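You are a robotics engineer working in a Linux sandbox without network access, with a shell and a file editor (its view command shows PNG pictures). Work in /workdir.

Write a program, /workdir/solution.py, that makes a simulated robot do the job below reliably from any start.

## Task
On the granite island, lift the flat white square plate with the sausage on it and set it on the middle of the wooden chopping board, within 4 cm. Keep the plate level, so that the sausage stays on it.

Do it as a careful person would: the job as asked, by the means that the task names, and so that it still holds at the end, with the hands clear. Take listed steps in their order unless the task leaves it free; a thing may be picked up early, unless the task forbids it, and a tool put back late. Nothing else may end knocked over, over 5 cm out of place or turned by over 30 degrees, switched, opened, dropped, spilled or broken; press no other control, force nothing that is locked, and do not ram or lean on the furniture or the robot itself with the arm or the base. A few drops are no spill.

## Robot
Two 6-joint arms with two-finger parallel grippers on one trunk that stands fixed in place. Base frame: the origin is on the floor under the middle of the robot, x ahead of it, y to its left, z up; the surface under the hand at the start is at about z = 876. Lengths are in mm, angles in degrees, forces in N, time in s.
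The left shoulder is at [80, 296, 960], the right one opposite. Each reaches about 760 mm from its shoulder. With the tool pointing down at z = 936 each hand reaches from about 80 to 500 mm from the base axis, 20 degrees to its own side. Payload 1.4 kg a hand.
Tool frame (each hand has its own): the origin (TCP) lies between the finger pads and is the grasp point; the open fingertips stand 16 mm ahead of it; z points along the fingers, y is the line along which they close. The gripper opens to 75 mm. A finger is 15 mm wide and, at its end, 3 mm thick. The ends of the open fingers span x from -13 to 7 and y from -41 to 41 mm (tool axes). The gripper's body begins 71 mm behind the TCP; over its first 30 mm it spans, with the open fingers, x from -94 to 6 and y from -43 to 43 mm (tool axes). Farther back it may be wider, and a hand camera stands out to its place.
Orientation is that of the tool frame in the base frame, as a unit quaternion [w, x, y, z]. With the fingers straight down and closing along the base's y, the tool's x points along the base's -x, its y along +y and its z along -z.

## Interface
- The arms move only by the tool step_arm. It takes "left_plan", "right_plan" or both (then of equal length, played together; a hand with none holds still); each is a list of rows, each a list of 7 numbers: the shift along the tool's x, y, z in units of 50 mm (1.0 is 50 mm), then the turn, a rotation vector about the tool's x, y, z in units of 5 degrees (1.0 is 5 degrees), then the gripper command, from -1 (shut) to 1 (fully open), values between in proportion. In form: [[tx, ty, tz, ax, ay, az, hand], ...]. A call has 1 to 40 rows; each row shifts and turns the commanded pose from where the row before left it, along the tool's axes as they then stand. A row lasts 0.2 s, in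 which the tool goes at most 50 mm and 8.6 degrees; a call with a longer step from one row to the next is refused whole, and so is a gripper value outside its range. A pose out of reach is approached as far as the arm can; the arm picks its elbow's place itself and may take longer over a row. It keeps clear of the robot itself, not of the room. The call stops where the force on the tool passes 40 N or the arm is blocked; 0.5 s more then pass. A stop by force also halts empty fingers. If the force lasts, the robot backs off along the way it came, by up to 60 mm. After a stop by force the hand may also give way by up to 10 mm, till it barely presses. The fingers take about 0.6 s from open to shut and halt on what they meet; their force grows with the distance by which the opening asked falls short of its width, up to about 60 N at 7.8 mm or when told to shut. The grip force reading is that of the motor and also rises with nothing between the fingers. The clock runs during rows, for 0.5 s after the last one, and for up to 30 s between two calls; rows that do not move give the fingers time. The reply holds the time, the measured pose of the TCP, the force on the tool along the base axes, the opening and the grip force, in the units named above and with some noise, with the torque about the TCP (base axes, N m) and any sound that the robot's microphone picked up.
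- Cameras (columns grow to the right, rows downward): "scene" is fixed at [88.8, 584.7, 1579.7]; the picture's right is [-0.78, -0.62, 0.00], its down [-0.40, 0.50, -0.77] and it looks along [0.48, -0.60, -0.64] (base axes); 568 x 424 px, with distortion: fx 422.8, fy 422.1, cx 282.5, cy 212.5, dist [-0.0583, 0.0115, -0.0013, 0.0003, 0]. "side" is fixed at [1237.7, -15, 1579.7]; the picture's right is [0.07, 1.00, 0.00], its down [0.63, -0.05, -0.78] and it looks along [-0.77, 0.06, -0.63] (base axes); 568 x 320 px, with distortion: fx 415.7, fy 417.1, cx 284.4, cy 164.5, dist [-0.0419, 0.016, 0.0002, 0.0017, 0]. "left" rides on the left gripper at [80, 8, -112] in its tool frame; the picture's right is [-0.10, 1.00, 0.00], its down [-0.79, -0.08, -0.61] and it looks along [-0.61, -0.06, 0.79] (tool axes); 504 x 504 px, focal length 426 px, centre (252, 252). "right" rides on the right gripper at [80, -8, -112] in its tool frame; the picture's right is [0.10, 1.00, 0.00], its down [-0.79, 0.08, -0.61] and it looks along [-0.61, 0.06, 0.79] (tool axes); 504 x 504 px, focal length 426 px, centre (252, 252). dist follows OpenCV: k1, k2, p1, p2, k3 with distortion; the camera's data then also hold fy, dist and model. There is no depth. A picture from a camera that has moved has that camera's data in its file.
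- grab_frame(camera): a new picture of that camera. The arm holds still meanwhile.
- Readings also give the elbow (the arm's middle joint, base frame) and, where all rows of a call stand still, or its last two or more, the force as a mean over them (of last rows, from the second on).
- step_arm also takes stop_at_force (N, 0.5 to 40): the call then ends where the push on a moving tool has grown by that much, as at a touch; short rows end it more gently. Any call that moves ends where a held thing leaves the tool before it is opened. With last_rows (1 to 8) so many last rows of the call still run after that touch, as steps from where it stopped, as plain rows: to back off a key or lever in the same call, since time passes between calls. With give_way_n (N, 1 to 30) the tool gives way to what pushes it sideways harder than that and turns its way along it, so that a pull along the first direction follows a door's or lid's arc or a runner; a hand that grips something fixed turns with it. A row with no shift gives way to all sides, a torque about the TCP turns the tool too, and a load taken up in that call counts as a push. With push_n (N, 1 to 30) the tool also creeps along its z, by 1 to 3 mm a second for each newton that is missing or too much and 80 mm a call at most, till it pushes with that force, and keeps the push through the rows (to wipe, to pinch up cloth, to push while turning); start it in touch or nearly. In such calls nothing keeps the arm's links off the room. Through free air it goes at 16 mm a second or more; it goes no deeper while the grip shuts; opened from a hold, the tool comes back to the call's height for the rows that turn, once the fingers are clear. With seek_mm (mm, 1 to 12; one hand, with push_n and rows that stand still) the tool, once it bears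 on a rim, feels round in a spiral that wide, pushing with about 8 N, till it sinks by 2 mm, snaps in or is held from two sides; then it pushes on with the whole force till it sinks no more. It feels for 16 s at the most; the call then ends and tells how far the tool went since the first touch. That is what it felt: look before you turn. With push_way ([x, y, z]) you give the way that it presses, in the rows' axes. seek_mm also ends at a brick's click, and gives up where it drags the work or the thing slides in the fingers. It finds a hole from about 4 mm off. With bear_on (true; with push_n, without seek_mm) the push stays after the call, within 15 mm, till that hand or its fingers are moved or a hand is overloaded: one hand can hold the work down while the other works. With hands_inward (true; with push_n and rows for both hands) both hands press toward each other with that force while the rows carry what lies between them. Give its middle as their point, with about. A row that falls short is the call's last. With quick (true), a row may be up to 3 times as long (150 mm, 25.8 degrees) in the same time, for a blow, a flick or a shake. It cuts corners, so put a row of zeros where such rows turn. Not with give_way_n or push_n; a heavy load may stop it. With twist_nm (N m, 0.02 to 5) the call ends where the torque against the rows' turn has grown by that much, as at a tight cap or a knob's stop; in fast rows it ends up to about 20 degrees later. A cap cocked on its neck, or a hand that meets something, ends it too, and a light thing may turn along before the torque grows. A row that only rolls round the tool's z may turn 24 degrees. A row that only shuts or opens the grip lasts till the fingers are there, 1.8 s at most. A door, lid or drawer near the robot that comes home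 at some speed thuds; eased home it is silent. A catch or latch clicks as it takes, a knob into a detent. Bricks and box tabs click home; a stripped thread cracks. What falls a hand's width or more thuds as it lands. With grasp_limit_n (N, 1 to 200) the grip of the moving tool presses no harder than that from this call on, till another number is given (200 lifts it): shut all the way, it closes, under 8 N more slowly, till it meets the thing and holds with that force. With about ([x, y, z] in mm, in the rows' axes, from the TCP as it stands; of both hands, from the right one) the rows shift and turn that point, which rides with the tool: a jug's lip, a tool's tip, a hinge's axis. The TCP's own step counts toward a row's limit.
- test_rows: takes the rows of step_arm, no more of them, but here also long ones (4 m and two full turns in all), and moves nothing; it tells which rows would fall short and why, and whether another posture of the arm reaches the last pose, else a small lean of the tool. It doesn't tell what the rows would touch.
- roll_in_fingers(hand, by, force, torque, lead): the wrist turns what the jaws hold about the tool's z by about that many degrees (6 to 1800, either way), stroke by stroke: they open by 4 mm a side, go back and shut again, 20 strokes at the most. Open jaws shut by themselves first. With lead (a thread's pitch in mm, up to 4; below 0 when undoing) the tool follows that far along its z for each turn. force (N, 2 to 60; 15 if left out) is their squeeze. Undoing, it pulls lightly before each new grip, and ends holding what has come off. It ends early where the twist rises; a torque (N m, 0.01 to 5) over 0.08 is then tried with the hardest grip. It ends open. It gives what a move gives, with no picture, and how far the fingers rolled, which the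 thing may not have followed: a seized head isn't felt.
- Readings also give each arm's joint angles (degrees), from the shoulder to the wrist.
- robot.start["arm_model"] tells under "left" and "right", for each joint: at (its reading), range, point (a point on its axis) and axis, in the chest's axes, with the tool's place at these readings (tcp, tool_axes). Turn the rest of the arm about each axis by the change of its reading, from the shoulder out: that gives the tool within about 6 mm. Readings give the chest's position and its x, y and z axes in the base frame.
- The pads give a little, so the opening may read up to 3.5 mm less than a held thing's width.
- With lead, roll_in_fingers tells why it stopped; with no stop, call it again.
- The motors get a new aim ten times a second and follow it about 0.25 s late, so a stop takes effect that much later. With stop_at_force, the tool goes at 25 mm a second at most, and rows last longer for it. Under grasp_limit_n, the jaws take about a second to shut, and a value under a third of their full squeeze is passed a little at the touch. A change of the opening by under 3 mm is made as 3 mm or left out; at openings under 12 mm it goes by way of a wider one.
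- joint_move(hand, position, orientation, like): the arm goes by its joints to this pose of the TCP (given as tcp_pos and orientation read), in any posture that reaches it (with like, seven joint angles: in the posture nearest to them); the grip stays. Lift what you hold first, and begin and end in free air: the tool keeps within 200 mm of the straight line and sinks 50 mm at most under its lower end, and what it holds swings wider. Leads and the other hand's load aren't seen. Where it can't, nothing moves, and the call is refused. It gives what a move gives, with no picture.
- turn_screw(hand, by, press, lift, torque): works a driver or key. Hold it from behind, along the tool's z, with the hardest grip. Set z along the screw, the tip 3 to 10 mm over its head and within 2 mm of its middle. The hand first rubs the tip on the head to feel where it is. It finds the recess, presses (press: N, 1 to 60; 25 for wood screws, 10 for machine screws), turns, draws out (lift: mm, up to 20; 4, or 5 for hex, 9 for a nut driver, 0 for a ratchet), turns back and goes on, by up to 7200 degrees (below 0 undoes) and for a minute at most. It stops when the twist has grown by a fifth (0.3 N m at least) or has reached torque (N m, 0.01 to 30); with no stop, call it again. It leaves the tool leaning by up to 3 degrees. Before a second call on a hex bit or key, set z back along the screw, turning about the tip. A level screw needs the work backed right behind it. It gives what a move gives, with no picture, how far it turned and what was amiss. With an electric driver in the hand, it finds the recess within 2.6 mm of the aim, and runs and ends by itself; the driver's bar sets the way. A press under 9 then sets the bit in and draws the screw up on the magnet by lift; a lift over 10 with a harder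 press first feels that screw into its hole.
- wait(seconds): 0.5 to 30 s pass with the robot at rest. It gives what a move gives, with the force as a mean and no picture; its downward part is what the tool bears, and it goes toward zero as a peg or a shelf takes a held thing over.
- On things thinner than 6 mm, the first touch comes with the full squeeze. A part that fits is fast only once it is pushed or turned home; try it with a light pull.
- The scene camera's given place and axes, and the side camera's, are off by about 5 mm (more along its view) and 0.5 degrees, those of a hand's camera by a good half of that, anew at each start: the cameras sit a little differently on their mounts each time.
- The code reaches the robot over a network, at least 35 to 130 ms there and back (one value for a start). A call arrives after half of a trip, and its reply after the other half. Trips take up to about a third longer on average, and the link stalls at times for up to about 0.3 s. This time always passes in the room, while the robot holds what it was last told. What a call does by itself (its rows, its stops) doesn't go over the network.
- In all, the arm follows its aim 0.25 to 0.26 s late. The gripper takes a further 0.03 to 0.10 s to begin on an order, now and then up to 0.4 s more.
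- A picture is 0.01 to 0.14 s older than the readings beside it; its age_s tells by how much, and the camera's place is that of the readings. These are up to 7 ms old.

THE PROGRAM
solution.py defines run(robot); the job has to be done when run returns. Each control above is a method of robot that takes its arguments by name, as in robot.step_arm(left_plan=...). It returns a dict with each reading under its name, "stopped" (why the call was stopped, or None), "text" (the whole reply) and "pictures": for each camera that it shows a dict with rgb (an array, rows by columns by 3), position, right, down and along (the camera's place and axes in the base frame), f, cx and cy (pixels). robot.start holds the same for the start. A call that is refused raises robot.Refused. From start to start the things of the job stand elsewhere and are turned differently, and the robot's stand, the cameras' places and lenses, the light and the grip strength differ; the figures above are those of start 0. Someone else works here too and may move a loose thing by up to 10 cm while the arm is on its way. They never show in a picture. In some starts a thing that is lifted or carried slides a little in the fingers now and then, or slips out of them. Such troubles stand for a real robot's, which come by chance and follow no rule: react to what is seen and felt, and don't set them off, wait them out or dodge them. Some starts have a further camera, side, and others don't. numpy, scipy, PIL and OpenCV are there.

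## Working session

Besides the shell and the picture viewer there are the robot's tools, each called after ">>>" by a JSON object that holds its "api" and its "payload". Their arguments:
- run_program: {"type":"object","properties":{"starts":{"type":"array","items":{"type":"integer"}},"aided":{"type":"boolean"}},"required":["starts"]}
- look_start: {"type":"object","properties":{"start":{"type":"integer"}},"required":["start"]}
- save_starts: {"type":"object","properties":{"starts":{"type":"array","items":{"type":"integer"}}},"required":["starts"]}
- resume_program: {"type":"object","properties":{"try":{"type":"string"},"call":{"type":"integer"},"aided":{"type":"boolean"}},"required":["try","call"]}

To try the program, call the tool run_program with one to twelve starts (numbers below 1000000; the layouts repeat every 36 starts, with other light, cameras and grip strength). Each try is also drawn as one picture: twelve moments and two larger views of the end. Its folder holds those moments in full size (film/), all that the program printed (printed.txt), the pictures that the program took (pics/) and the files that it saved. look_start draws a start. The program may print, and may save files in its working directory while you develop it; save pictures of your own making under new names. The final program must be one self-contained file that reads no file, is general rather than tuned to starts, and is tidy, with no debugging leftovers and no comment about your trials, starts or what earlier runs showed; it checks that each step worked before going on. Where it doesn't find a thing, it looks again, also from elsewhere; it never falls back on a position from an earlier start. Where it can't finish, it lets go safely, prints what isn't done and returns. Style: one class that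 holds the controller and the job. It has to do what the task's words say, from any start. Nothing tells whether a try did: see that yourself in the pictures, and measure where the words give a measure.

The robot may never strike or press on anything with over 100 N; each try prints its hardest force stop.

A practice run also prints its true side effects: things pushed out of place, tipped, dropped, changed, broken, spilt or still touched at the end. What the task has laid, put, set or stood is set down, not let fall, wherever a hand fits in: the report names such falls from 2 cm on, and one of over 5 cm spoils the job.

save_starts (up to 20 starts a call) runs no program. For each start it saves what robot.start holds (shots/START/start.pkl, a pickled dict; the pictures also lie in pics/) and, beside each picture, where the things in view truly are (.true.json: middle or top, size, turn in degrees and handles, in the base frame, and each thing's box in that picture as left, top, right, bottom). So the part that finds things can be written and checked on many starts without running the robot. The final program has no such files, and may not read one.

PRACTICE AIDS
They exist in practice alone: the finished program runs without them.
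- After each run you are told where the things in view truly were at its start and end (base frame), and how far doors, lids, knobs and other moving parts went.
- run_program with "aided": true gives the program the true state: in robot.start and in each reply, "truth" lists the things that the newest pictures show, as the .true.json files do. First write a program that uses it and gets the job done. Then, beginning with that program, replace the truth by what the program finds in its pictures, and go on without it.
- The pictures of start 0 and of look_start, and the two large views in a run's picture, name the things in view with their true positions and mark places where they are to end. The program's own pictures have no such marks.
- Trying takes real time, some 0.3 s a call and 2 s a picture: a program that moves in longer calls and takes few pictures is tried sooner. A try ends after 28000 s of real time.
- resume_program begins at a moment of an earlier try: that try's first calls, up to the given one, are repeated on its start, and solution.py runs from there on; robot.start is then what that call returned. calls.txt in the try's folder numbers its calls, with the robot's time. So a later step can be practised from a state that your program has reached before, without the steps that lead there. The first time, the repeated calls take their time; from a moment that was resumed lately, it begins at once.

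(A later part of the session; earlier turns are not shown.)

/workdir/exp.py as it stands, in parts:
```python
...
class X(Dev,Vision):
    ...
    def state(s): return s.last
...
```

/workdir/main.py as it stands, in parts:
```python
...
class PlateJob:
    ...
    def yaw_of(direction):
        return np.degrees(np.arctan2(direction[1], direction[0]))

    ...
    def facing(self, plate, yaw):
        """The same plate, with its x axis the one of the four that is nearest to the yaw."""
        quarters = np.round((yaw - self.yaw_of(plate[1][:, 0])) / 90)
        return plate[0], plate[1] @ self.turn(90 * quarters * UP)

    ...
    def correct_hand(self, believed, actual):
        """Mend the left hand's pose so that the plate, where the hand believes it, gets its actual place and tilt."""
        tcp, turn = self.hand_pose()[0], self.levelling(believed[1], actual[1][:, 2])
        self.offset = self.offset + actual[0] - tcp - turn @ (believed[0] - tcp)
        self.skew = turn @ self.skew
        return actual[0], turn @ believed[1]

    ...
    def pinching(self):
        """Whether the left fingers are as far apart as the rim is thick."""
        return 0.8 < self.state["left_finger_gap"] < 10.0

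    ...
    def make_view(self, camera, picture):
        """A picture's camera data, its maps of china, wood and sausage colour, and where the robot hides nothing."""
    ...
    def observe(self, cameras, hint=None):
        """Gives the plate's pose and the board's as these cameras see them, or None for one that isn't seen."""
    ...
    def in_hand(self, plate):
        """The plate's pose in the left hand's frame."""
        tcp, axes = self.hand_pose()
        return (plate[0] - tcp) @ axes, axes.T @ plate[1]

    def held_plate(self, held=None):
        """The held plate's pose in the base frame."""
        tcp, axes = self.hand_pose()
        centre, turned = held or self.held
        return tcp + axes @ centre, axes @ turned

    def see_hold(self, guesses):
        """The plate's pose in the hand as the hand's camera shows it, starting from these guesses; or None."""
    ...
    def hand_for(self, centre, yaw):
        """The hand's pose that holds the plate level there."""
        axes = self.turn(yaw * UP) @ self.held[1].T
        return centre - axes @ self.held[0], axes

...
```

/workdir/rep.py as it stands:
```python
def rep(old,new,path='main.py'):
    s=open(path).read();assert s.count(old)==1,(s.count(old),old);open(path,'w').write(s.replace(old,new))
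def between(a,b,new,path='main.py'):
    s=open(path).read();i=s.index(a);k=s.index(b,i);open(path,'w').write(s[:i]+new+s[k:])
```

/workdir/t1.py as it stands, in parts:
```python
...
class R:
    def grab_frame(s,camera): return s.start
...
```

```bash
cd /workdir && ls && cat main.py
```

```text
base.py
data.py
ed.py
edit1.py
exp.py
exp_base.py
ferr.py
ferr2.py
jerr.py
jerr2.py
jerr3.py
jfit.py
jfree.py
jrows.npy
kin.py
main.py
main_v1.py
main_v2.py
main_v3.py
main_v4.py
main_v5.py
mont.py
oerr.py
path.py
pics
rep.py
runs
scan.py
scan2.py
scan3.py
shape.py
shots
showlog.py
solution.py
start0
stats.py
summ.py
t1.py
t2.py
t3.py
tail.py
tail_blind.py
tail_moved.py
tail_reach.py
tail_slip.py
tail_wrong.py
tvis.py
v
vis.py
"""Carry the square plate with the sausage to the middle of the chopping board.

The left hand pinches the plate's rim from the side, one finger above and one below.
Poses are pairs (position in mm, 3 x 3 axes as columns) in the base frame. The plate's
frame lies in the middle of its rim plane, the board's in the middle of its top.
"""
import cv2
import numpy as np
from scipy.ndimage import map_coordinates
from scipy.spatial.transform import Rotation

UP = np.array([0.0, 0.0, 1.0])
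FLAT = np.array([1.0, 1.0, 0.0])

COUNTER_Z = 914.0
PLATE_HALF = 113.5
PLATE_POWER = 4.6           # the rim is a superellipse
PLATE_HEIGHT = 22.0
BOARD_HALF = np.array([180.0, 125.0])
BOARD_HEIGHT = 22.0
BOARD_Z = COUNTER_Z + BOARD_HEIGHT
CARRY_Z = BOARD_Z + PLATE_HEIGHT + 17.0

FULL_GAP = 75.0
ENTRY_GAP = 32.0
GRIP_PITCH = 27.0           # the fingers point down along the slope of the rim
GRIP_DEPTH = 26.0           # how far the lower fingertip goes in under the rim
SLANTS = (0, -8, -15, -22)  # slanting the fingers across the rim gives the arm more reach

STRIDE = 70.0               # how far the plate is carried between two looks
MOST_SLIDE = 10.0           # a plate that has slid this far out of the fingers is set down and gripped anew
LAST_STRETCH = 180.0        # from this near the middle, the plate's foot reaches over the board

# For each joint: degrees of sag under the plate per mm of lever, and degrees of lead lost to friction when unloaded.
SOFTNESS = np.array([0.0, 0.004, 0.0, 0.004, 0.0235, 0.026, 0.022])
FRICTION = np.array([0.2, 0.55, 0.0, 0.4, 0.45, 0.3, 0.3])

SHOULDER = np.array([80.0, 296.0, 960.0])
SEARCH_RANGE = 950.0        # things farther from the left shoulder are out of the arm's reach
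FREE_Z = 995.0              # the fingertips clear the things on the counter from here up
RIGHT_REST = (250.0, -400.0, FREE_Z)
LEFT_REST = ((330, 200, 1030), 0, 38)       # place, yaw, pitch
LOOKOUTS = (((380, 130, 1180), -15, 50), ((430, 380, 1180), 20, 50), ((340, 400, 1180), 10, 50))

RESTING = (50, 50, 6, 0.5, 0.5, 15)     # doubt about a pose: x, y, z in mm, turns in degrees
LOOSE = (30, 30, 20, 5, 5, 10)
NEAR = (8, 8, 6, 1.5, 1.5, 3)
PINCHED = (4, 3, 3, 4, 4, 4)


class PlateJob:
    def __init__(self, robot):
        self.robot = robot
        self.state = robot.start
        self.arm_model = robot.start["arm_model"]
        self.command = {hand: self.pose(hand) for hand in ("left", "right")}
        self.opening = {hand: FULL_GAP for hand in ("left", "right")}
        self.offset, self.skew = np.zeros(3), np.eye(3)     # from the left hand's read pose to its true one
        self.mounts = {name: np.zeros(3) for name in ("scene", "side") if name in robot.start["pictures"]}
        self.touched = False        # whether the plate may have left the counter
        self.first_hold = None      # the plate's pose in the left hand's frame, as gripped
        self.held = None            # and as last seen
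        self.trim = np.zeros(6)     # how much more the loaded hand sags than its joints' figures tell
        self.board = None

    # Geometry

    @staticmethod
    def turn(degrees):
        return Rotation.from_rotvec(np.radians(degrees)).as_matrix()

    @staticmethod
    def turn_of(matrix):
        return np.degrees(Rotation.from_matrix(matrix).as_rotvec())

    @staticmethod
    def yaw_of(direction):
        return np.degrees(np.arctan2(direction[1], direction[0]))

    @staticmethod
    def limited(vector, length):
        return vector * min(1.0, length / max(np.linalg.norm(vector), 1e-9))

    @staticmethod
    def ramp(values, low, high):
        return np.clip((values - low) / (high - low), 0.0, 1.0)

    def shifted(self, pose, change):
        return pose[0] + change[:3], self.turn(change[3:]) @ pose[1]

    def change(self, start, end):
        """The shift and the turn, six numbers, that lead from one pose to another."""
        return np.r_[end[0] - start[0], self.turn_of(end[1] @ start[1].T)]

    def sideways(self, yaw, pitch):
        """Tool axes with one finger above the other and the camera on the left."""
        return self.turn(yaw * UP) @ self.turn([0, pitch, 0]) @ np.array([[0.0, 0, 1], [1, 0, 0], [0, 1, 0]])

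    @staticmethod
    def tilt_of(axes):
        return np.degrees(np.arccos(min(axes[2, 2], 1.0)))

    def levelling(self, axes, normal=UP):
        """The smallest turn that brings the z of these axes onto the normal."""
        return self.turn(np.degrees(np.cross(axes[:, 2], normal)))

    def facing(self, plate, yaw):
        """The same plate, with its x axis the one of the four that is nearest to the yaw."""
        quarters = np.round((yaw - self.yaw_of(plate[1][:, 0])) / 90)
        return plate[0], plate[1] @ self.turn(90 * quarters * UP)

    @staticmethod
    def outline(thing, count=160):
        """Points round the top edge of the plate or the board, in its own frame, and their outward normals."""
        if thing == "plate":
            angle = np.linspace(0, 2 * np.pi, count, endpoint=False)
            ray = np.c_[np.cos(angle), np.sin(angle)]
            points = PLATE_HALF * ray / np.linalg.norm(ray, PLATE_POWER, axis=1, keepdims=True)
            normals = np.sign(ray) * abs(ray) ** (PLATE_POWER - 1)
            normals /= np.linalg.norm(normals, axis=1, keepdims=True)
        else:
            normals = np.repeat([[1.0, 0], [0, 1], [-1, 0], [0, -1]], count // 4, axis=0)
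            along = np.tile(np.linspace(-0.92, 0.92, count // 4), 4)[:, None]
            points = (normals + along * normals[:, ::-1] * [-1, 1]) * BOARD_HALF
        return np.c_[points, np.zeros(count)], np.c_[normals, np.zeros(count)]

    # Arms

    def pose(self, hand):
        """The hand's pose as it is read."""
        w, x, y, z = self.state[hand + "_orientation"]
        return np.array(self.state[hand + "_tcp_pos"], float), Rotation.from_quat([x, y, z, w]).as_matrix()

    def hand_pose(self):
        """The left hand's true pose, as far as the cameras have told it."""
        position, axes = self.pose("left")
        return position + self.offset, self.skew @ axes

    def correct_hand(self, believed, actual):
        """Mend the left hand's pose so that the plate, where the hand believes it, gets its actual place and tilt."""
        tcp, turn = self.hand_pose()[0], self.levelling(believed[1], actual[1][:, 2])
        self.offset = self.offset + actual[0] - tcp - turn @ (believed[0] - tcp)
        self.skew = turn @ self.skew
        return actual[0], turn @ believed[1]

    def joints(self, hand, angles):
        """A point on each joint's axis, and the axes."""
        model = self.arm_model[hand]
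        turn, shift, points, axes = np.eye(3), np.zeros(3), [], []
        for angle, at, point, axis in zip(angles, model["at"], model["point"], model["axis"]):
            points.append(turn @ point + shift)
            axes.append(turn @ axis)
            step = self.turn(np.array(axis) * (angle - at))
            shift = shift + turn @ (point - step @ point)
            turn = turn @ step
        return np.array(points) + self.state["chest position"], np.array(axes)

    def rows(self, start, end, gaps, step_mm, step_deg, at_least=1):
        """Rows for a straight move between two poses, the opening going from gaps[0] to gaps[1]."""
        shift, spin = end[0] - start[0], self.turn_of(start[1].T @ end[1])
        count = int(np.ceil(max(at_least, np.linalg.norm(shift) / step_mm, np.linalg.norm(spin) / step_deg)))
        rows = []
        for k in range(count):
            axes = start[1] @ self.turn(spin * k / count)
            gap = gaps[0] + (gaps[1] - gaps[0]) * (k + 1) / count
            rows.append([*(shift @ axes / count / 50), *(spin / count / 5), np.clip(2 * gap / FULL_GAP - 1, -1, 1)])
        return np.array(rows).tolist()

    def follow(self, hand, legs, gap=None):
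        """Send the commanded pose along legs of (pose, mm a row, degrees a row, least rows). Tells whether it got there."""
        rows, gap = [], self.opening[hand] if gap is None else gap
        for end, *pace in legs:
            rows += self.rows(self.command[hand], end, (self.opening[hand], gap), *pace)
            self.command[hand], self.opening[hand] = end, gap
        for first in range(0, len(rows), 40):
            try:
                self.state = self.robot.step_arm(**{hand + "_plan": rows[first:first + 40]})
                halted = self.state["stopped"] or "out of reach" in self.state["text"]
            except self.robot.Refused:
                halted = True
            if halted:
                self.command[hand] = self.pose(hand)
                return False
        return True

    def move(self, hand, position, axes, gap=None, step_mm=35.0, at_least=1, rest=0):
        """Send the commanded pose straight there, then stand still for rest rows."""
        end = np.array(position, float), axes
        return self.follow(hand, [(end, step_mm, 7.0, at_least), (end, step_mm, 7.0, rest)][:1 + (rest > 0)], gap)

    def as_read(self, pose):
        """What the left hand's pose reads when it truly is the given one."""
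        return pose[0] - self.offset, self.skew.T @ pose[1]

    def steer(self, goal, gap=None, step_mm=35.0, tries=1):
        """Move the empty left hand by what it lacks to the true pose, which makes up for sag and friction."""
        for attempt in range(tries):
            lack = self.change(self.pose("left"), self.as_read(goal))
            if attempt and np.linalg.norm(lack[:3]) < 2.0 and np.linalg.norm(lack[3:]) < 1.0:
                break
            lead = self.change(self.pose("left"), self.command["left"])
            lead[:3] = self.limited(lead[:3], 15.0)
            if not self.move("left", *self.shifted(self.as_read(goal), lead), gap, step_mm):
                return False
        return True

    def haul(self, *goals, unload=False):
        """Move the loaded left hand through goals of (true pose, mm a row), its command leading by sag and friction."""
        here, angles, legs = self.pose("left"), np.array(self.state["left_joint angles"]), []
        for goal, step_mm in goals:
            change = self.change(here, self.as_read(goal))
            count = int(max(np.linalg.norm(change[:3]) / step_mm, np.linalg.norm(change[3:]) / 2)) + 1
            for _ in range(count):
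                points, axes = self.joints("left", angles)
                jacobian = np.c_[np.radians(np.cross(axes, here[0] - points)), axes].T
                travel = np.linalg.lstsq(jacobian, change / count, rcond=None)[0]
                sag = SOFTNESS * np.cross(axes, here[0] + here[1] @ self.held[0] - points)[:, 2]
                lead = sag + (FRICTION + 0.15 * abs(sag)) * np.clip(travel * count / 0.3, -1, 1)
                here, angles = self.shifted(here, change / count), angles + travel
                legs.append((self.shifted(here, jacobian @ lead + self.trim), 19, 2.5, 1))
        if self.follow("left", legs + [(here, 8, 1.5, 1)] * unload):
            self.trim += 0.6 * self.change(self.pose("left"), here)
            return True
        if "blocked" in self.state["text"] and self.pinching():
            # The hand had arrived, far under its command. That pose is now the command, and the hand has sunk from it.
            self.command["left"] = here
        return False

    def reachable(self, *poses):
        """Whether the left hand can go through these true poses in turn."""
        rows, start = [], self.command["left"]
        for pose in poses:
            rows += self.rows(start, self.as_read(pose), (ENTRY_GAP, ENTRY_GAP), 200.0, 45.0)
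            start = self.as_read(pose)
        return "short" not in self.robot.test_rows(left_plan=rows)["text"]

    def pinching(self):
        """Whether the left fingers are as far apart as the rim is thick."""
        return 0.8 < self.state["left_finger_gap"] < 10.0

    # Pictures

    @staticmethod
    def project(view, points):
        local = (points - view["position"]) @ view["axes"]
        depth = np.maximum(local[:, 2], 1.0)
        x, y = local[:, 0] / depth, local[:, 1] / depth
        k1, k2, p1, p2, k3 = view["dist"]
        r2 = np.minimum(x * x + y * y, 1.5)
        scale = 1 + r2 * (k1 + r2 * (k2 + r2 * k3))
        u = x * scale + 2 * p1 * x * y + p2 * (r2 + 2 * x * x)
        v = y * scale + 2 * p2 * x * y + p1 * (r2 + 2 * y * y)
        return np.c_[u, v] * view["focal"] + view["centre"]

    @staticmethod
    def sample(image, pixels):
        return map_coordinates(image, [pixels[..., 1], pixels[..., 0]], order=1, mode="constant")

    def look(self, camera):
        self.state = self.robot.grab_frame(camera=camera)
        return self.make_view(camera, self.state["pictures"][camera])

    def make_view(self, camera, picture):
        """A picture's camera data, its maps of china, wood and sausage colour, and where the robot hides nothing."""
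        rgb = cv2.GaussianBlur(picture["rgb"].astype(np.float32), (0, 0), 0.8) + 4
        red, green, blue = np.log(rgb).transpose(2, 0, 1)
        level = rgb / np.percentile(rgb[..., 1], 98.5)
        white = self.ramp(abs(red - blue), 0.32, 0.2) * self.ramp(level.min(2), 0.45, 0.65)
        wood = (self.ramp(red - blue, 0.15, 0.3) * self.ramp(2 * green - red - blue, -0.14, -0.03)
                * self.ramp(level[..., 1], 0.3, 0.45))
        view = {"camera": camera,
                "position": np.array(picture["position"], float),
                "axes": np.c_[picture["right"], picture["down"], picture["along"]],
                "focal": np.array([picture["f"], picture.get("fy", picture["f"])]),
                "centre": np.array([picture["cx"], picture["cy"]]) - 0.5,
                "dist": picture.get("dist", np.zeros(5)),
                "colour": {"plate": white, "board": wood},
                "contrast": {"plate": level[..., 2], "board": 0.5 * wood},
                "meat": self.ramp(red - green, 0.3, 0.5) * self.ramp(level[..., 0], 0.3, 0.45),
                "clear": np.ones(red.shape, np.float32)}
        for hand in ("left", "right"):
            self.hide_arm(view, hand)
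        if camera == "left":
            view["position"] = self.hand_pose()[0] + self.skew @ (view["position"] - self.pose("left")[0])
            view["axes"] = self.skew @ view["axes"]
        else:
            view["position"] += self.mounts[camera]
        return view

    def hide(self, view, points, margin):
        """Mark the hull of these points as hidden."""
        if ((points - view["position"]) @ view["axes"][:, 2]).min() > 5:
< truncated lines 343-449 >
... miss / radius) ** 2) ** 2 / (max(radius / 4, 2.0) + slack) ** 2
                change += np.linalg.solve(slope.T @ (slope * weight[:, None]) + np.diag(prior),
                                          slope.T @ (weight * miss) - prior * change)
        visible = self.sample(view["clear"], pixels) > 0.99
        good = visible & (trust > 0.3) & (abs(miss) < 2.5)
        face = drawn(change, inner)
        shown = self.sample(view["clear"], face)
        fill, meat = ((self.sample(image, face) * shown).sum() / max(shown.sum(), 1.0)
                      for image in (view["colour"][thing], view["meat"]))
        agree = good.sum() / max(visible.sum(), 1)
        return {"pose": posed(change), "support": good.mean(), "agree": agree, "fill": fill, "meat": meat,
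                "valid": agree > 0.55 and good.mean() > 0.15}

    def find(self, view, thing, hint):
        """Look for the thing where the hint puts it, and else all over the picture. Gives its pose or None."""
        fixed = view["camera"] in self.mounts
        doubt = RESTING if fixed and thing == "board" else LOOSE
        height = COUNTER_Z + PLATE_HEIGHT if hint is None else hint[0][2]
        best, least = None, 0.3
        for guess in ([] if hint is None else [hint]) + self.candidates(view, thing, height):
            fit = self.fit(view, thing, guess, doubt, 12 if fixed else 30)
            if thing == "plate":
                likely = fit["fill"] > 0.35 and fit["meat"] > 0.1
            else:
                likely = fit["fill"] > 0.6 and self.tilt_of(fit["pose"][1]) < 7
            if likely and fit["valid"] and fit["support"] > max(least, 0.45 - 0.15 * (fit["agree"] > 0.85)):
                best, least = fit["pose"], fit["support"] + 0.04
                if guess is hint and fit["agree"] > 0.9:
                    break
        return best

    def settle(self, view, pose, height):
        """The pose of a thing that is known to lie level at this height. Only a fixed camera's line of sight is trusted."""
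        way = pose[0] - view["position"] if view["camera"] in self.mounts else UP
        return pose[0] + way * (height - pose[0][2]) / way[2], self.levelling(pose[1]) @ pose[1]

    def observe(self, cameras, hint=None):
        """Gives the plate's pose and the board's as these cameras see them, or None for one that isn't seen."""
        plates, boards = [], []
        for camera in cameras:
            view = self.look(camera)
            plate = self.find(view, "plate", hint)
            if plate is not None:
                rim = self.outline("plate")[0]
                self.hide(view, plate[0] + np.r_[rim, 0.75 * rim - PLATE_HEIGHT * UP] @ plate[1].T, 4)
                if camera not in self.mounts:
                    plate = self.settle(view, plate, self.floor_under(plate[0]) + PLATE_HEIGHT)
                elif not self.touched:
                    # The plate on the counter tells how far the camera sits off its given place.
                    actual = plates[0] if plates else self.settle(view, plate, COUNTER_Z + PLATE_HEIGHT)
                    self.mounts[camera] += actual[0] - plate[0]
                    view["position"] += actual[0] - plate[0]
                    plate = actual
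                plates.append(self.facing(plate, self.yaw_of((plates or [plate])[0][1][:, 0])))
            board = self.find(view, "board", boards[0] if boards else self.board)
            if board is not None:
                boards.append(self.settle(view, board, BOARD_Z))
        plate = board = None
        if plates:
            plate = np.mean([p[0] for p in plates], 0), Rotation.from_matrix([p[1] for p in plates]).mean().as_matrix()
        if boards:
            agreeing = [centre for centre, _ in boards if np.linalg.norm(centre - boards[0][0]) < 40]
            board = self.board = np.mean(agreeing, 0), boards[0][1]
        return plate, board

    def floor_under(self, point):
        """The height of the board or of the counter, whichever lies under the point."""
        on_board = self.board is not None and (abs((point - self.board[0]) @ self.board[1])[:2] < BOARD_HALF).all()
        return BOARD_Z if on_board else COUNTER_Z

    # The job

    def rise(self, hand):
        position, axes = self.command[hand]
        if position[2] < FREE_Z:
            self.move(hand, [*position[:2], FREE_Z], axes)

    def go_to(self, place, yaw, pitch):
        """Bring the empty left hand to a place over the things on the counter."""
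        self.rise("left")
        self.move("left", place, self.sideways(yaw, pitch), ENTRY_GAP)
        lead = self.change(self.pose("left"), self.command["left"])
        if np.linalg.norm(lead[:3]) > 15 or np.linalg.norm(lead[3:]) > 3:
            # The free hand follows closely, so the command was reckoned wrongly after a stop.
            self.command["left"] = self.pose("left")

    def survey(self):
        """Find the resting plate and the board. If one is hidden, the left arm moves and its camera looks too."""
        plate, board = self.observe(self.mounts)
        for post, cameras in [(LEFT_REST, self.mounts)] + [(post, ["left", *self.mounts]) for post in LOOKOUTS]:
            if plate is not None and board is not None:
                break
            self.go_to(*post)
            plate, board = (old if new is None else new for old, new in zip((plate, board), self.observe(cameras)))
        return None if board is None else plate

    def easy_yaw(self, point):
        """The way that the fingers point when the arm reaches this point at ease."""
        return np.clip(self.yaw_of(point - [0, 240, 0]), -20, 15)

    def entry_pose(self, plate, slant, depth, height):
        """The hand's pose with the lower fingertip depth inside the rim and height over the plate's foot."""
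        centre, axes = plate
        tool = axes @ self.sideways(0, GRIP_PITCH) @ self.turn([0, slant, 0])
        return centre + axes @ [depth - PLATE_HALF, 0, height - PLATE_HEIGHT] - tool @ [0, -ENTRY_GAP / 2 - 3, 16], tool

    def view_pose(self, plate, slant):
        """The hand's pose from which its camera sees most of the plate."""
        yaw = self.yaw_of(plate[1][:, 0]) + slant
        return plate[0] + self.turn((yaw - 10) * UP) @ [-165, 55, 125], self.sideways(yaw, 38)

    def choose_grip(self, plate):
        """The plate with its x axis pointing in from the side to grip, and the fingers' slant; or None."""
        plate = self.facing(plate, self.easy_yaw(plate[0]))
        for quarter in (0, -90, 90):
            turned = plate[0], plate[1] @ self.turn(quarter * UP)
            for slant in SLANTS:
                position, axes = self.entry_pose(turned, slant, GRIP_DEPTH + 10, 0)
                lifting = position + 120 * UP, self.turn(-10 * turned[1][:, 1]) @ axes
                nearing = self.entry_pose(turned, slant, -22, 28)
                if self.reachable(self.view_pose(turned, slant), nearing, (position, axes), lifting):
                    return turned, slant
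        return None

    def pick(self, plate):
        """Slide the lower finger under the rim, guided by the hand's camera, and pinch. Tells whether it holds."""
        self.go_to(*LEFT_REST)
        grip = self.choose_grip(plate)
        if grip is None or not self.steer(self.view_pose(*grip)):
            return False
        plate, slant = grip
        seen = self.find(self.look("left"), "plate", plate)
        if seen is None or np.linalg.norm(seen[0] - plate[0]) > 70:
            return False
        plate = self.correct_hand(self.facing(seen, self.yaw_of(plate[1][:, 0])), plate)
        for depth, height, step_mm, tries in ((-22, 28, 30, 1), (-12, 5, 12, 3), (GRIP_DEPTH, 1.5, 8, 2)):
            if not self.steer(self.entry_pose(plate, slant, depth, height), ENTRY_GAP, step_mm, tries):
                return False
            fit = self.fit(self.look("left"), "plate", plate, NEAR, 25)
            if not fit["valid"]:
                return False
            plate = self.correct_hand(fit["pose"], plate)
        self.touched = True
        aim, axes = self.command["left"]
        self.move("left", aim - 9 * axes[:, 1] + 3 * axes[:, 2], axes, 0.0, at_least=5, rest=3)
        if not self.pinching():
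            return False
        self.held = self.first_hold = self.see_hold([self.in_hand(plate)]) or self.in_hand(plate)
        return True

    def in_hand(self, plate):
        """The plate's pose in the left hand's frame."""
        tcp, axes = self.hand_pose()
        return (plate[0] - tcp) @ axes, axes.T @ plate[1]

    def held_plate(self, held=None):
        """The held plate's pose in the base frame."""
        tcp, axes = self.hand_pose()
        centre, turned = held or self.held
        return tcp + axes @ centre, axes @ turned

    def see_hold(self, guesses):
        """The plate's pose in the hand as the hand's camera shows it, starting from these guesses; or None."""
        view, best, least = self.look("left"), None, 0.1
        for guess in guesses:
            for reach in (8, 40):
                fit = self.fit(view, "plate", self.held_plate(guess), PINCHED, reach, self.hand_pose()[0])
                if fit["support"] > least and fit["agree"] > 0.45:
                    best, least = self.in_hand(fit["pose"]), fit["support"] + 0.03
        return best

    def watch(self):
        """Bring the hold, the held plate's place and the board's up to date. Tells whether the plate is still held."""
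        believed = self.held_plate()
        plate = self.observe(self.mounts, believed)[0]
        if not self.pinching():
            return False
        if plate is None or np.linalg.norm(plate[0] - believed[0]) > 110:
            self.held = self.see_hold([self.first_hold, self.held]) or self.held
        else:
            from_afar = self.in_hand(self.facing(plate, self.yaw_of(believed[1][:, 0])))
            self.held = self.see_hold([self.first_hold, self.held, from_afar]) or from_afar
            self.correct_hand(self.held_plate(), plate)
        return self.pinching()

    def hand_for(self, centre, yaw):
        """The hand's pose that holds the plate level there."""
        axes = self.turn(yaw * UP) @ self.held[1].T
        return centre - axes @ self.held[0], axes

    def carry(self):
        """Lift the plate and bring it toward the board, a stride at a time, watched by all cameras.

        Tells whether it is near enough to be landed on the board's middle in one move.
        """
        self.trim, stops = np.zeros(6), 0
        yaw = self.yaw_of(self.held_plate()[1][:, 0])
        for _ in range(25):
            centre, axes = self.held_plate()
            way = (self.board[0] - centre) * FLAT
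            spare = np.linalg.norm(way) - LAST_STRETCH * (1 + stops)
            lifted = centre[2] > CARRY_Z - 12 and self.tilt_of(axes) < 4
            slide = (self.held[0] - self.first_hold[0]) @ self.first_hold[1][:, 0]
            if slide > MOST_SLIDE:
                return spare < 80 and slide < 2 * MOST_SLIDE
            if spare < 10 and (lifted or stops):
                return True
            share = spare / np.ceil((spare - 10) / STRIDE) / np.linalg.norm(way) if lifted else 0.0
            spot, yaw = centre + share * way, yaw + share * (self.landing_yaw() - yaw)
            stops += not self.haul((self.hand_for([*spot[:2], min(CARRY_Z, centre[2] + 28)], yaw), 14 if lifted else 6))
            if not self.watch():
                return False
        return False

    def landing_yaw(self):
        """The plate's yaw at which the arm reaches the board's middle at ease."""
        return self.easy_yaw(self.board[0]) - self.yaw_of(self.hand_for(np.zeros(3), 0)[1][:, 2])

    def set_down(self, spot, yaw):
        """Bring the plate over the spot and lower it level, till the hand bears down on it a little."""
        centre, axes = self.held_plate()
        distance = np.linalg.norm((spot - centre)[:2])
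        climb = 0.07 * min(distance, LAST_STRETCH)      # the arm droops as it stretches
        over = [(self.hand_for([*centre[:2], max(centre[2], CARRY_Z - 4)], self.yaw_of(axes[:, 0])), 6),
                (self.hand_for([*spot[:2], CARRY_Z + climb], yaw), 16)]
        down = self.hand_for([*spot[:2], self.floor_under(spot) + PLATE_HEIGHT], yaw), 5
        self.haul(*(over if distance > 5 else []), down, unload=True)
        for _ in range(5):
            aim, axes = self.command["left"]
            press = self.pose("left")[0][2] - aim[2]
            if press > 3 or not self.pinching():
                break
            self.move("left", aim - (7 - press) * UP, axes, step_mm=4)

    def deliver(self):
        """Carry the held plate till it stands on the board's middle. Failing that, stand it where it is."""
        for _ in range(3):
            if not self.carry():
                break
            self.set_down(self.board[0], self.landing_yaw())
            if not self.watch() or self.placed(self.held_plate()):
                return
        if self.pinching():
            centre, axes = self.held_plate()
            self.set_down(centre, self.yaw_of(axes[:, 0]))

    def let_go(self):
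        """Open the fingers, rising a little so that the lower one keeps off the board."""
        position, axes = self.pose("left")
        self.held = None
        self.move("left", position + 7 * axes[:, 1], self.command["left"][1], ENTRY_GAP, at_least=5, rest=2)

    def withdraw(self):
        """Draw the lower finger out from under the rim, then rise."""
        aim, axes = self.command["left"]
        back = np.cross(UP, np.cross(UP, axes[:, 1]))
        back /= np.linalg.norm(back)
        if aim[2] < FREE_Z:
            self.move("left", aim + 50 * back + 4 * UP, axes, step_mm=10)
            self.move("left", aim + 70 * back + 90 * UP, axes, step_mm=25)

    def off_middle(self, plate):
        return np.linalg.norm((plate[0] - self.board[0])[:2])

    def placed(self, plate):
        return self.off_middle(plate) < 25 and self.tilt_of(plate[1]) < 4

    def work(self):
        """Clear the right hand away, then pick and deliver till the plate is seen in place, with the hands clear."""
        self.rise("right")
        self.move("right", RIGHT_REST, self.command["right"][1])
        plate = self.survey()
        for _ in range(5):
            if plate is None or self.placed(plate):
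                break
            if self.pick(plate):
                self.deliver()
            if self.opening["left"] == 0:
                self.let_go()
            self.withdraw()
            self.go_to(*LEFT_REST)
            plate = self.survey()
        if plate is None:
            print("Not done: the plate with the sausage or the board could not be found.")
        elif not self.placed(plate):
            print("Not done: the plate is not on the middle of the board.")
        else:
            print(f"Done: the plate stands {self.off_middle(plate):.0f} mm from the board's middle.")


def run(robot):
    PlateJob(robot).work()
```

```bash
cd /workdir && cat tail.py && cat rep.py && diff main_v5.py main.py
```

```text
import pickle, inspect
np.set_printoptions(precision=1, suppress=True, linewidth=220)
LOG = []
NO_SIDE = False
def say(*a): LOG.append(' '.join(str(x) for x in a))
class Dev(PlateJob):
    log = []; moves = []
    def tr(s, r, name='square plate'):
        for t in r.get('truth', []) or []:
            if t['name'] == name:
                return 'TRUE', t.get('centre', t.get('top')), t['yaw'], t.get('tilt')
        return ()
    def follow(s, hand, *a, **k):
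        ok = super().follow(hand, *a, **k)
        p, R = s.pose(hand); c, C = s.command[hand]; st = s.state
        s.moves.append(dict(hand=hand, ok=ok, command=s.command[hand], sent=s.command[hand], trim=s.trim.copy(), held=s.held, offset=s.offset, state={k: v for k, v in st.items() if k != 'pictures'}))
        who = [f.function for f in inspect.stack()[1:5] if f.function not in ('steer', 'move', 'haul')][0]
        say(f"{who} {hand[0]} t{st['time']}", p.round(), 'lag', (p - c).round(), f"trim{s.trim[2]:.0f} oz{s.offset[2]:.0f}", s.turn_of(R @ C.T).round(), 'Fz', st[hand + '_ft_force'][2], 'gap', st[hand + '_finger_gap'], st[hand + '_grasp_force'], '' if ok else 'FAIL ' + str(st['stopped']),
              [l for l in st['text'].split('\n') if any(w in l for w in ('sound', 'reach', 'heard', 'thud', 'slip'))] or '')
        return ok
    def look(s, camera):
        s.state = r = s.robot.grab_frame(camera=camera)
        s.raw = r
        s.log.append(dict(tag=str(len(s.log)), pics={camera: r['pictures'][camera]}, state={k: v for k, v in s.state.items() if k != 'pictures'}, skew=s.skew, offset=s.offset, mounts={k: v.copy() for k, v in s.mounts.items()}, held=s.held, truth=r.get('truth'), fits=[]))
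        return s.make_view(camera, r['pictures'][camera])
    def show(s, view, thing, f):
        x = ''
        if view['camera'] == 'left' and thing == 'plate':
            p, R = s.hand_pose(); x = f"tool {((f['pose'][0]-p)@R).round()}"
            if s.first_hold is not None and s.held is not None: x += f" d{s.turn_of(s.first_hold[1].T @ R.T @ f['pose'][1])}"
        say(f"   #{len(s.log)-1} {view['camera']} {thing}", f['pose'][0].round(), s.turn_of(f['pose'][1]), f"s{f['support']:.2f} a{f['agree']:.2f}", '' if f['valid'] else 'INVALID', x, *s.tr(s.raw, 'square plate' if thing == 'plate' else 'board'))
    def fit(s, view, thing, guess, doubt, reach, pivot=None):
        f = super().fit(view, thing, guess, doubt, reach, pivot)
        s.log[-1]['fits'].append(dict(f, thing=thing, guess=guess, doubt=doubt, reach=reach, pivot=pivot))
        if inspect.stack()[1].function == 'pick': s.show(view, thing, f)
        s.view = view
        return f
    def see_hold(s, guesses):
        h = super().see_hold(guesses)
        fs = s.log[-1]['fits']
        if h is None: s.show(s.view, 'plate', max(fs, key=lambda f: f['support'])); say('   HOLD UNSEEN')
        else: s.show(s.view, 'plate', min(fs, key=lambda f: np.linalg.norm(f['pose'][0] - s.held_plate(h)[0])))
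        return h
    def choose_grip(s, plate):
        g = super().choose_grip(plate); say('grip', g and (round(s.yaw_of(g[0][1][:, 0])), g[1])); return g
    def find(s, view, thing, hint):
        p = super().find(view, thing, hint)
        if p is None: say(f"   #{len(s.log)-1} {view['camera']} {thing} NOT FOUND", *s.tr(s.raw, 'square plate' if thing == 'plate' else 'board'))
        else: s.show(view, thing, [f for f in s.log[-1]['fits'] if f['pose'] is p][0])
        return p
def run(robot):
    if NO_SIDE: robot.start['pictures'].pop('side', None)
    d = Dev(robot)
    try: d.work()
    finally:
        open('dev.txt','w').write('\n'.join(LOG)+'\n')
        pickle.dump(dict(log=d.log, moves=d.moves, arm_model=d.arm_model), open('log.pkl', 'wb'))
def rep(old,new,path='main.py'):
    s=open(path).read();assert s.count(old)==1,(s.count(old),old);open(path,'w').write(s.replace(old,new))
def between(a,b,new,path='main.py'):
    s=open(path).read();i=s.index(a);k=s.index(b,i);open(path,'w').write(s[:i]+new+s[k:])
129a130
>         """The hand's pose as it is read."""
133a135
>         """The left hand's true pose, as far as the cameras have told it."""
184a187
>         """Send the commanded pose straight there, then stand still for rest rows."""
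226a230
>         """Whether the left hand can go through these true poses in turn."""
233a238
>         """Whether the left fingers are as far apart as the rim is thick."""
255c260,261
<         return self.make_view(camera, self.robot.grab_frame(camera=camera)["pictures"][camera])
---
>         self.state = self.robot.grab_frame(camera=camera)
>         return self.make_view(camera, self.state["pictures"][camera])
291a298
>         """Mark the fingers, the gripper and the arm's links as hidden."""
353c360,364
<         """Pull the thing's outline onto the picture's edges, searching up to reach pixels from the guess."""
---
>         """Pull the thing's outline onto the picture's edges, searching up to reach pixels from the guess.
> 
>         Gives the pose, the share on an edge of the whole outline (support) and of its visible part (agree),
>         and the shares of the face that have the thing's colour (fill) and the sausage's (meat).
>         """
386c397,398
<                 slope = np.stack([((drawn(change + 0.05 * d, points) - pixels) * outward).sum(1) / 0.05 for d in np.eye(6)], 1)
---
>                 slope = np.stack([((drawn(change + 0.05 * nudge, points) - pixels) * outward).sum(1) / 0.05
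>                                   for nudge in np.eye(6)], 1)
397c409
<         return {"pose": posed(change), "support": good.mean(), "agree": agree, "fill": fill, "meat": meat, "pix": pixels, "good": good,
---
>         return {"pose": posed(change), "support": good.mean(), "agree": agree, "fill": fill, "meat": meat,
452a465
>         """The height of the board or of the counter, whichever lies under the point."""
463a477
>         """Bring the empty left hand to a place over the things on the counter."""
504c518,519
<                 if self.reachable(self.view_pose(turned, slant), self.entry_pose(turned, slant, -22, 28), (position, axes), lifting):
---
>                 nearing = self.entry_pose(turned, slant, -22, 28)
>                 if self.reachable(self.view_pose(turned, slant), nearing, (position, axes), lifting):
508a524
>         """Slide the lower finger under the rim, guided by the hand's camera, and pinch. Tells whether it holds."""
533a550
>         """The plate's pose in the left hand's frame."""
537a555
>         """The held plate's pose in the base frame."""
554,555d571
<         if not self.pinching():
<             return False
557a574,575
>         if not self.pinching():
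>             return False
560,564c578,582
<             return True
<         from_afar = self.in_hand(self.facing(plate, self.yaw_of(believed[1][:, 0])))
<         self.held = self.see_hold([self.first_hold, self.held, from_afar]) or from_afar
<         self.correct_hand(self.held_plate(), plate)
<         return True
---
>         else:
>             from_afar = self.in_hand(self.facing(plate, self.yaw_of(believed[1][:, 0])))
>             self.held = self.see_hold([self.first_hold, self.held, from_afar]) or from_afar
>             self.correct_hand(self.held_plate(), plate)
>         return self.pinching()
595a614
>         """The plate's yaw at which the arm reaches the board's middle at ease."""
599c618
<         """Bring the plate over the spot, lower it level, and take the arm's lift off it till the hand bears down a little."""
---
>         """Bring the plate over the spot and lower it level, till the hand bears down on it a little."""
626a646
>         """Open the fingers, rising a little so that the lower one keeps off the board."""
631a652
>         """Draw the lower finger out from under the rim, then rise."""
638a660,662
>     def off_middle(self, plate):
>         return np.linalg.norm((plate[0] - self.board[0])[:2])
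> 
640c664
<         return np.linalg.norm((plate[0] - self.board[0])[:2]) < 25 and self.tilt_of(plate[1]) < 4
---
>         return self.off_middle(plate) < 25 and self.tilt_of(plate[1]) < 4
642a667
>         """Clear the right hand away, then pick and deliver till the plate is seen in place, with the hands clear."""
661c686
<             print(f"Done: the plate stands {np.linalg.norm((plate[0] - self.board[0])[:2]):.0f} mm from the board's middle.")
---
>             print(f"Done: the plate stands {self.off_middle(plate):.0f} mm from the board's middle.")
```

```bash
cd /workdir && python - <<'E'
from rep import *
rep('''        self.state = self.robot.grab_frame(camera=camera)
        return self.make_view(camera, self.state["pictures"][camera])
''','''        return self.make_view(camera, self.robot.grab_frame(camera=camera)["pictures"][camera])
''')
between('''        believed = self.held_plate()
        plate = self.observe(self.mounts, believed)[0]''','''    def hand_for(''','''        if not self.pinching():
            return False
        believed = self.held_plate()
        plate = self.observe(self.mounts, believed)[0]
        if plate is None or np.linalg.norm(plate[0] - believed[0]) > 110:
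            self.held = self.see_hold([self.first_hold, self.held]) or self.held
        else:
            from_afar = self.in_hand(self.facing(plate, self.yaw_of(believed[1][:, 0])))
            self.held = self.see_hold([self.first_hold, self.held, from_afar]) or from_afar
            self.correct_hand(self.held_plate(), plate)
        return True

''')
rep("s.state = r = s.robot.grab_frame","r = s.robot.grab_frame",'tail.py')
E
diff main_v5.py main.py | grep -v '"""' | head -80; sed -n 290,412p main.py; cp main.py solution.py; python -m pyflakes solution.py; python -c "import solution"
```

```text
129a130
133a135
184a187
226a230
233a238
291a297
353c359,363
---
> 
>         Gives the pose, the share on an edge of the whole outline (support) and of its visible part (agree),
>         and the shares of the face that have the thing's colour (fill) and the sausage's (meat).
386c396,397
<                 slope = np.stack([((drawn(change + 0.05 * d, points) - pixels) * outward).sum(1) / 0.05 for d in np.eye(6)], 1)
---
>                 slope = np.stack([((drawn(change + 0.05 * nudge, points) - pixels) * outward).sum(1) / 0.05
>                                   for nudge in np.eye(6)], 1)
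397c408
<         return {"pose": posed(change), "support": good.mean(), "agree": agree, "fill": fill, "meat": meat, "pix": pixels, "good": good,
---
>         return {"pose": posed(change), "support": good.mean(), "agree": agree, "fill": fill, "meat": meat,
452a464
463a476
504c517,518
<                 if self.reachable(self.view_pose(turned, slant), self.entry_pose(turned, slant, -22, 28), (position, axes), lifting):
---
>                 nearing = self.entry_pose(turned, slant, -22, 28)
>                 if self.reachable(self.view_pose(turned, slant), nearing, (position, axes), lifting):
508a523
533a549
537a554
560,563c577,580
<             return True
<         from_afar = self.in_hand(self.facing(plate, self.yaw_of(believed[1][:, 0])))
<         self.held = self.see_hold([self.first_hold, self.held, from_afar]) or from_afar
<         self.correct_hand(self.held_plate(), plate)
---
>         else:
>             from_afar = self.in_hand(self.facing(plate, self.yaw_of(believed[1][:, 0])))
>             self.held = self.see_hold([self.first_hold, self.held, from_afar]) or from_afar
>             self.correct_hand(self.held_plate(), plate)
595a613
599c617
---
626a645
631a651
638a659,661
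>     def off_middle(self, plate):
>         return np.linalg.norm((plate[0] - self.board[0])[:2])
> 
640c663
<         return np.linalg.norm((plate[0] - self.board[0])[:2]) < 25 and self.tilt_of(plate[1]) < 4
---
>         return self.off_middle(plate) < 25 and self.tilt_of(plate[1]) < 4
642a666
661c685
<             print(f"Done: the plate stands {np.linalg.norm((plate[0] - self.board[0])[:2]):.0f} mm from the board's middle.")
---
>             print(f"Done: the plate stands {self.off_middle(plate):.0f} mm from the board's middle.")
        """Mark the hull of these points as hidden."""
        if ((points - view["position"]) @ view["axes"][:, 2]).min() > 5:
            hull = cv2.convexHull(self.project(view, points).clip(-5000, 5000).astype(np.int32))
            cv2.fillConvexPoly(view["clear"], hull, 0)
            cv2.polylines(view["clear"], [hull], True, 0, 2 * margin)

    def hide_arm(self, view, hand):
        """Mark the fingers, the gripper and the arm's links as hidden."""
        tcp, axes = self.pose(hand)
        own = view["camera"] == hand
        finger = np.array([(-4, 0, 16), (4, 0, 16), (-4, 3, 16), (4, 3, 16), (-22, 0, 0), (5, 0, -5),
                           (-75, 0, -50), (-8, 0, -60), (-70, 33, -48), (-8, 33, -48), (-8, 33, -60)], float)
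        finger[:, 1] += self.state[hand + "_finger_gap"] / 2
        body = np.array([(x, y, z) for x in (-94, 6) for y in (-55, 55) for z in (-62, -90)], float)
        for part in (finger, finger * [1, -1, 1], body):
            self.hide(view, tcp + part @ axes.T, 10 if own else 4)
        if own:
            return
        joints = self.joints(hand, self.state[hand + "_joint angles"])[0]
        motor, lens = tcp + axes @ [-44, 0, -100], tcp + axes @ [90, 0, -120]
        for start, end, radius in ((joints[0], joints[3], 45), (joints[3], joints[4], 45), (joints[4], joints[5], 45),
                                   (joints[6], motor, 42), (motor, lens, 22)):
            points = np.linspace(start, end, 12)
            for pixel, depth in zip(self.project(view, points), (points - view["position"]) @ view["axes"][:, 2]):
                if depth > 60 and abs(pixel).max() < 5000:
                    cv2.circle(view["clear"], (int(pixel[0]), int(pixel[1])), int(radius * view["focal"][0] / depth), 0, -1)

    def candidates(self, view, thing, height):
        """Likely level poses of the thing, from sliding its shape over the picture as seen from above."""
        cell = 6.0
        xs, ys = np.arange(150, 1200, cell), np.arange(-600, 850, cell)
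        grid = np.stack([*np.meshgrid(xs, ys), np.full((len(ys), len(xs)), height)], -1)
        pixels = self.project(view, grid.reshape(-1, 3)).reshape(len(ys), len(xs), 2)
        seen = self.sample(view["clear"], pixels) * ((grid - view["position"]) @ view["axes"][:, 2] > 30)
        match = (2 * self.sample(view["colour"][thing], pixels) - 1) * seen
        edge = self.outline(thing)[0]
        size = int(np.linalg.norm(edge, axis=1).max() / cell) + 9
        yaws = np.arange(-40, 50, 10) if thing == "plate" else np.arange(-90, 90, 6)
        scores = []
        for yaw in yaws:
            inside = np.zeros((2 * size + 1, 2 * size + 1), np.float32)
            cv2.fillConvexPoly(inside, np.rint((edge @ self.turn(yaw * UP).T)[:, :2] / cell + size).astype(np.int32), 1)
            ring = cv2.dilate(inside, np.ones((9, 9))) - inside
            kernel = inside / inside.sum() - 0.5 * ring / ring.sum()
            scores.append(cv2.filter2D(match, -1, kernel, borderType=cv2.BORDER_CONSTANT))
        score, best_yaw = np.max(scores, 0), yaws[np.argmax(scores, 0)]
        if thing == "plate":
            score += 2 * np.minimum(cv2.blur(self.sample(view["meat"], pixels) * seen, (17, 17)), 0.25) - 0.3
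        score[np.linalg.norm(grid - SHOULDER, axis=2) > SEARCH_RANGE] = -1
        found = []
        while len(found) < 4 and score.max() > 0.1:
            best = np.unravel_index(score.argmax(), score.shape)
            found.append((grid[best], self.turn(best_yaw[best] * UP)))
            score[np.linalg.norm(grid - grid[best], axis=2) < 90] = -1
        return found

    def find_edges(self, view, thing, pixels, outward, radius):
        """Along each outward line, the step to the thing's clearest edge and how far it can be trusted."""
        steps = np.arange(-radius, radius + 0.1, 0.5)
        out = outward[:, None]
        line = pixels[:, None] + steps[:, None] * out
        contrast, colour = view["contrast"][thing], view["colour"][thing]
        drop = self.sample(contrast, line - 1.5 * out) - self.sample(contrast, line + 1.5 * out)
        drop *= self.sample(colour, line - 3 * out) * (self.sample(view["clear"], line + 2 * out) > 0.99)
        drop *= 1 - 0.7 * self.sample(colour, line + 4 * out)
        pick = (drop * (1 - 0.5 * (steps / radius) ** 2)).argmax(1)
        return steps[pick], self.ramp(drop[np.arange(len(pick)), pick], 0.04, 0.15)

    def fit(self, view, thing, guess, doubt, reach, pivot=None):
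        """Pull the thing's outline onto the picture's edges, searching up to reach pixels from the guess.

        Gives the pose, the share on an edge of the whole outline (support) and of its visible part (agree),
        and the shares of the face that have the thing's colour (fill) and the sausage's (meat).
        """
        centre, axes = guess
        pivot = centre if pivot is None else pivot
        points, normals = self.outline(thing)
        inner = np.concatenate([points * scale for scale in np.linspace(0.1, 0.9, 9)])
        slack = np.zeros(len(points))
        if thing == "board":
            # On a side that faces the camera, the wood ends at the top or at the foot, as the light falls.
            facing = (((view["position"] - centre) @ axes - points) * normals).sum(1) > 0
            top, points = points, points - np.outer(facing, UP) * BOARD_HEIGHT / 2
            slack = np.linalg.norm(np.subtract(*(self.project(view, centre + p @ axes.T) for p in (top, points))), axis=1)
        prior = np.array(doubt, float) ** -2

        def posed(change):
            turn = axes @ self.turn(change[3:]) @ axes.T
            return pivot + turn @ (centre - pivot) + axes @ change[:3], turn @ axes

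        def drawn(change, local):
            position, turned = posed(change)
            return self.project(view, position + local @ turned.T)

        change = np.zeros(6)
        for radius in np.maximum(reach * 0.7 ** np.arange(12), 4.0 + min(slack.max(), 12.0)):
            pixels = drawn(change, points)
            outward = (drawn(change, points + np.cross(UP, normals)) - pixels)[:, ::-1] * [-1, 1]
            outward *= np.sign(((drawn(change, points + normals) - pixels) * outward).sum(1, keepdims=True))
            outward /= np.maximum(np.linalg.norm(outward, axis=1, keepdims=True), 1e-9)
            steps, trust = self.find_edges(view, thing, pixels, outward, radius)
            edges = pixels + steps[:, None] * outward
            for _ in range(3):
                pixels = drawn(change, points)
                miss = ((edges - pixels) * outward).sum(1)
                miss -= np.clip(miss, -slack, slack)
                slope = np.stack([((drawn(change + 0.05 * nudge, points) - pixels) * outward).sum(1) / 0.05
                                  for nudge in np.eye(6)], 1)
                weight = trust / (1 + (4 * miss / radius) ** 2) ** 2 / (max(radius / 4, 2.0) + slack) ** 2
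                change += np.linalg.solve(slope.T @ (slope * weight[:, None]) + np.diag(prior),
                                          slope.T @ (weight * miss) - prior * change)
        visible = self.sample(view["clear"], pixels) > 0.99
        good = visible & (trust > 0.3) & (abs(miss) < 2.5)
        face = drawn(change, inner)
        shown = self.sample(view["clear"], face)
        fill, meat = ((self.sample(image, face) * shown).sum() / max(shown.sum(), 1.0)
                      for image in (view["colour"][thing], view["meat"]))
        agree = good.sum() / max(visible.sum(), 1)
        return {"pose": posed(change), "support": good.mean(), "agree": agree, "fill": fill, "meat": meat,
                "valid": agree > 0.55 and good.mean() > 0.15}

    def find(self, view, thing, hint):
        """Look for the thing where the hint puts it, and else all over the picture. Gives its pose or None."""
python3.13: No module named pyflakes
```

>>> {"api": "run_program", "payload": {"starts": [104], "aided": true}}

```text
start 104: the program ran to its end; ended at 49 s after 55 calls; force stops 0; side effects: none; picture: runs/038_start104/film.png
truly, at the start (base frame, mm): square plate middle [528.0, -37.0, 925.0], turned 90.0 degrees; board top [765.0, 385.0, 936.0], turned 92.0 degrees; onion middle [453.0, -224.0, 947.0], turned 109.0 degrees; onion middle [517.0, -280.0, 952.0], turned 89.0 degrees; spice dish middle [217.0, 510.0, 930.0], turned 90.0 degrees; square bowl middle [525.0, -431.0, 945.0], turned 84.0 degrees; bay leaf middle [242.0, 537.0, 935.0], turned 48.0 degrees; smoked sausage middle [526.0, -38.0, 934.0]; tomato middle [607.0, -198.0, 948.0]; bay leaf middle [206.0, 545.0, 936.0], turned 108.0 degrees; tomato middle [675.0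, -310.0, 947.0]; utensil crock middle [340.0, 620.0, 994.0], turned 90.0 degrees; vegetable cupboard drawer middle [595.0, -17.0, 758.0], slid to 0.0 (shut 0.0, open 370.0); ladle middle [540.0, -655.0, 958.0], turned -178.0 degrees
truly, at the end (base frame, mm): square plate middle [764.0, 391.0, 947.0], turned 101.0 degrees; board top [765.0, 385.0, 936.0], turned 92.0 degrees; onion middle [453.0, -224.0, 947.0], turned 109.0 degrees; square bowl middle [525.0, -431.0, 945.0], turned 84.0 degrees; onion middle [517.0, -280.0, 952.0], turned 89.0 degrees; ladle middle [540.0, -655.0, 958.0], turned -178.0 degrees; spice dish middle [217.0, 510.0, 930.0], turned 90.0 degrees; bay leaf middle [242.0, 537.0, 935.0], turned 48.0 degrees; bay leaf middle [206.0, 545.0, 936.0], turned 108.0 degrees; olive oil bottle middle [270.0, -800.0, 1058.0], turned 100.0 degrees; tomato middle [607.0, -198.0, 948.0]; utensil crock middle [340.0, 620.0, 994.0], turned 90.0 degrees; tomato middle [675.0, -310.0, 947.0]; vegetable cupboard drawer middle [595.0, -17.0, 758.0], slid to 0.0 (shut 0.0, open 370.0); lid middle [270.0, -800.0, 1195.0], turned 100.0 degrees
truly, parts that move: vegetable cupboard drawer slides from 0 (shut) to 370 (open) mm: 0 at the start, 0 to 0 on the way, 0 at the end
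Done: the plate stands 9 mm from the board's middle.
```

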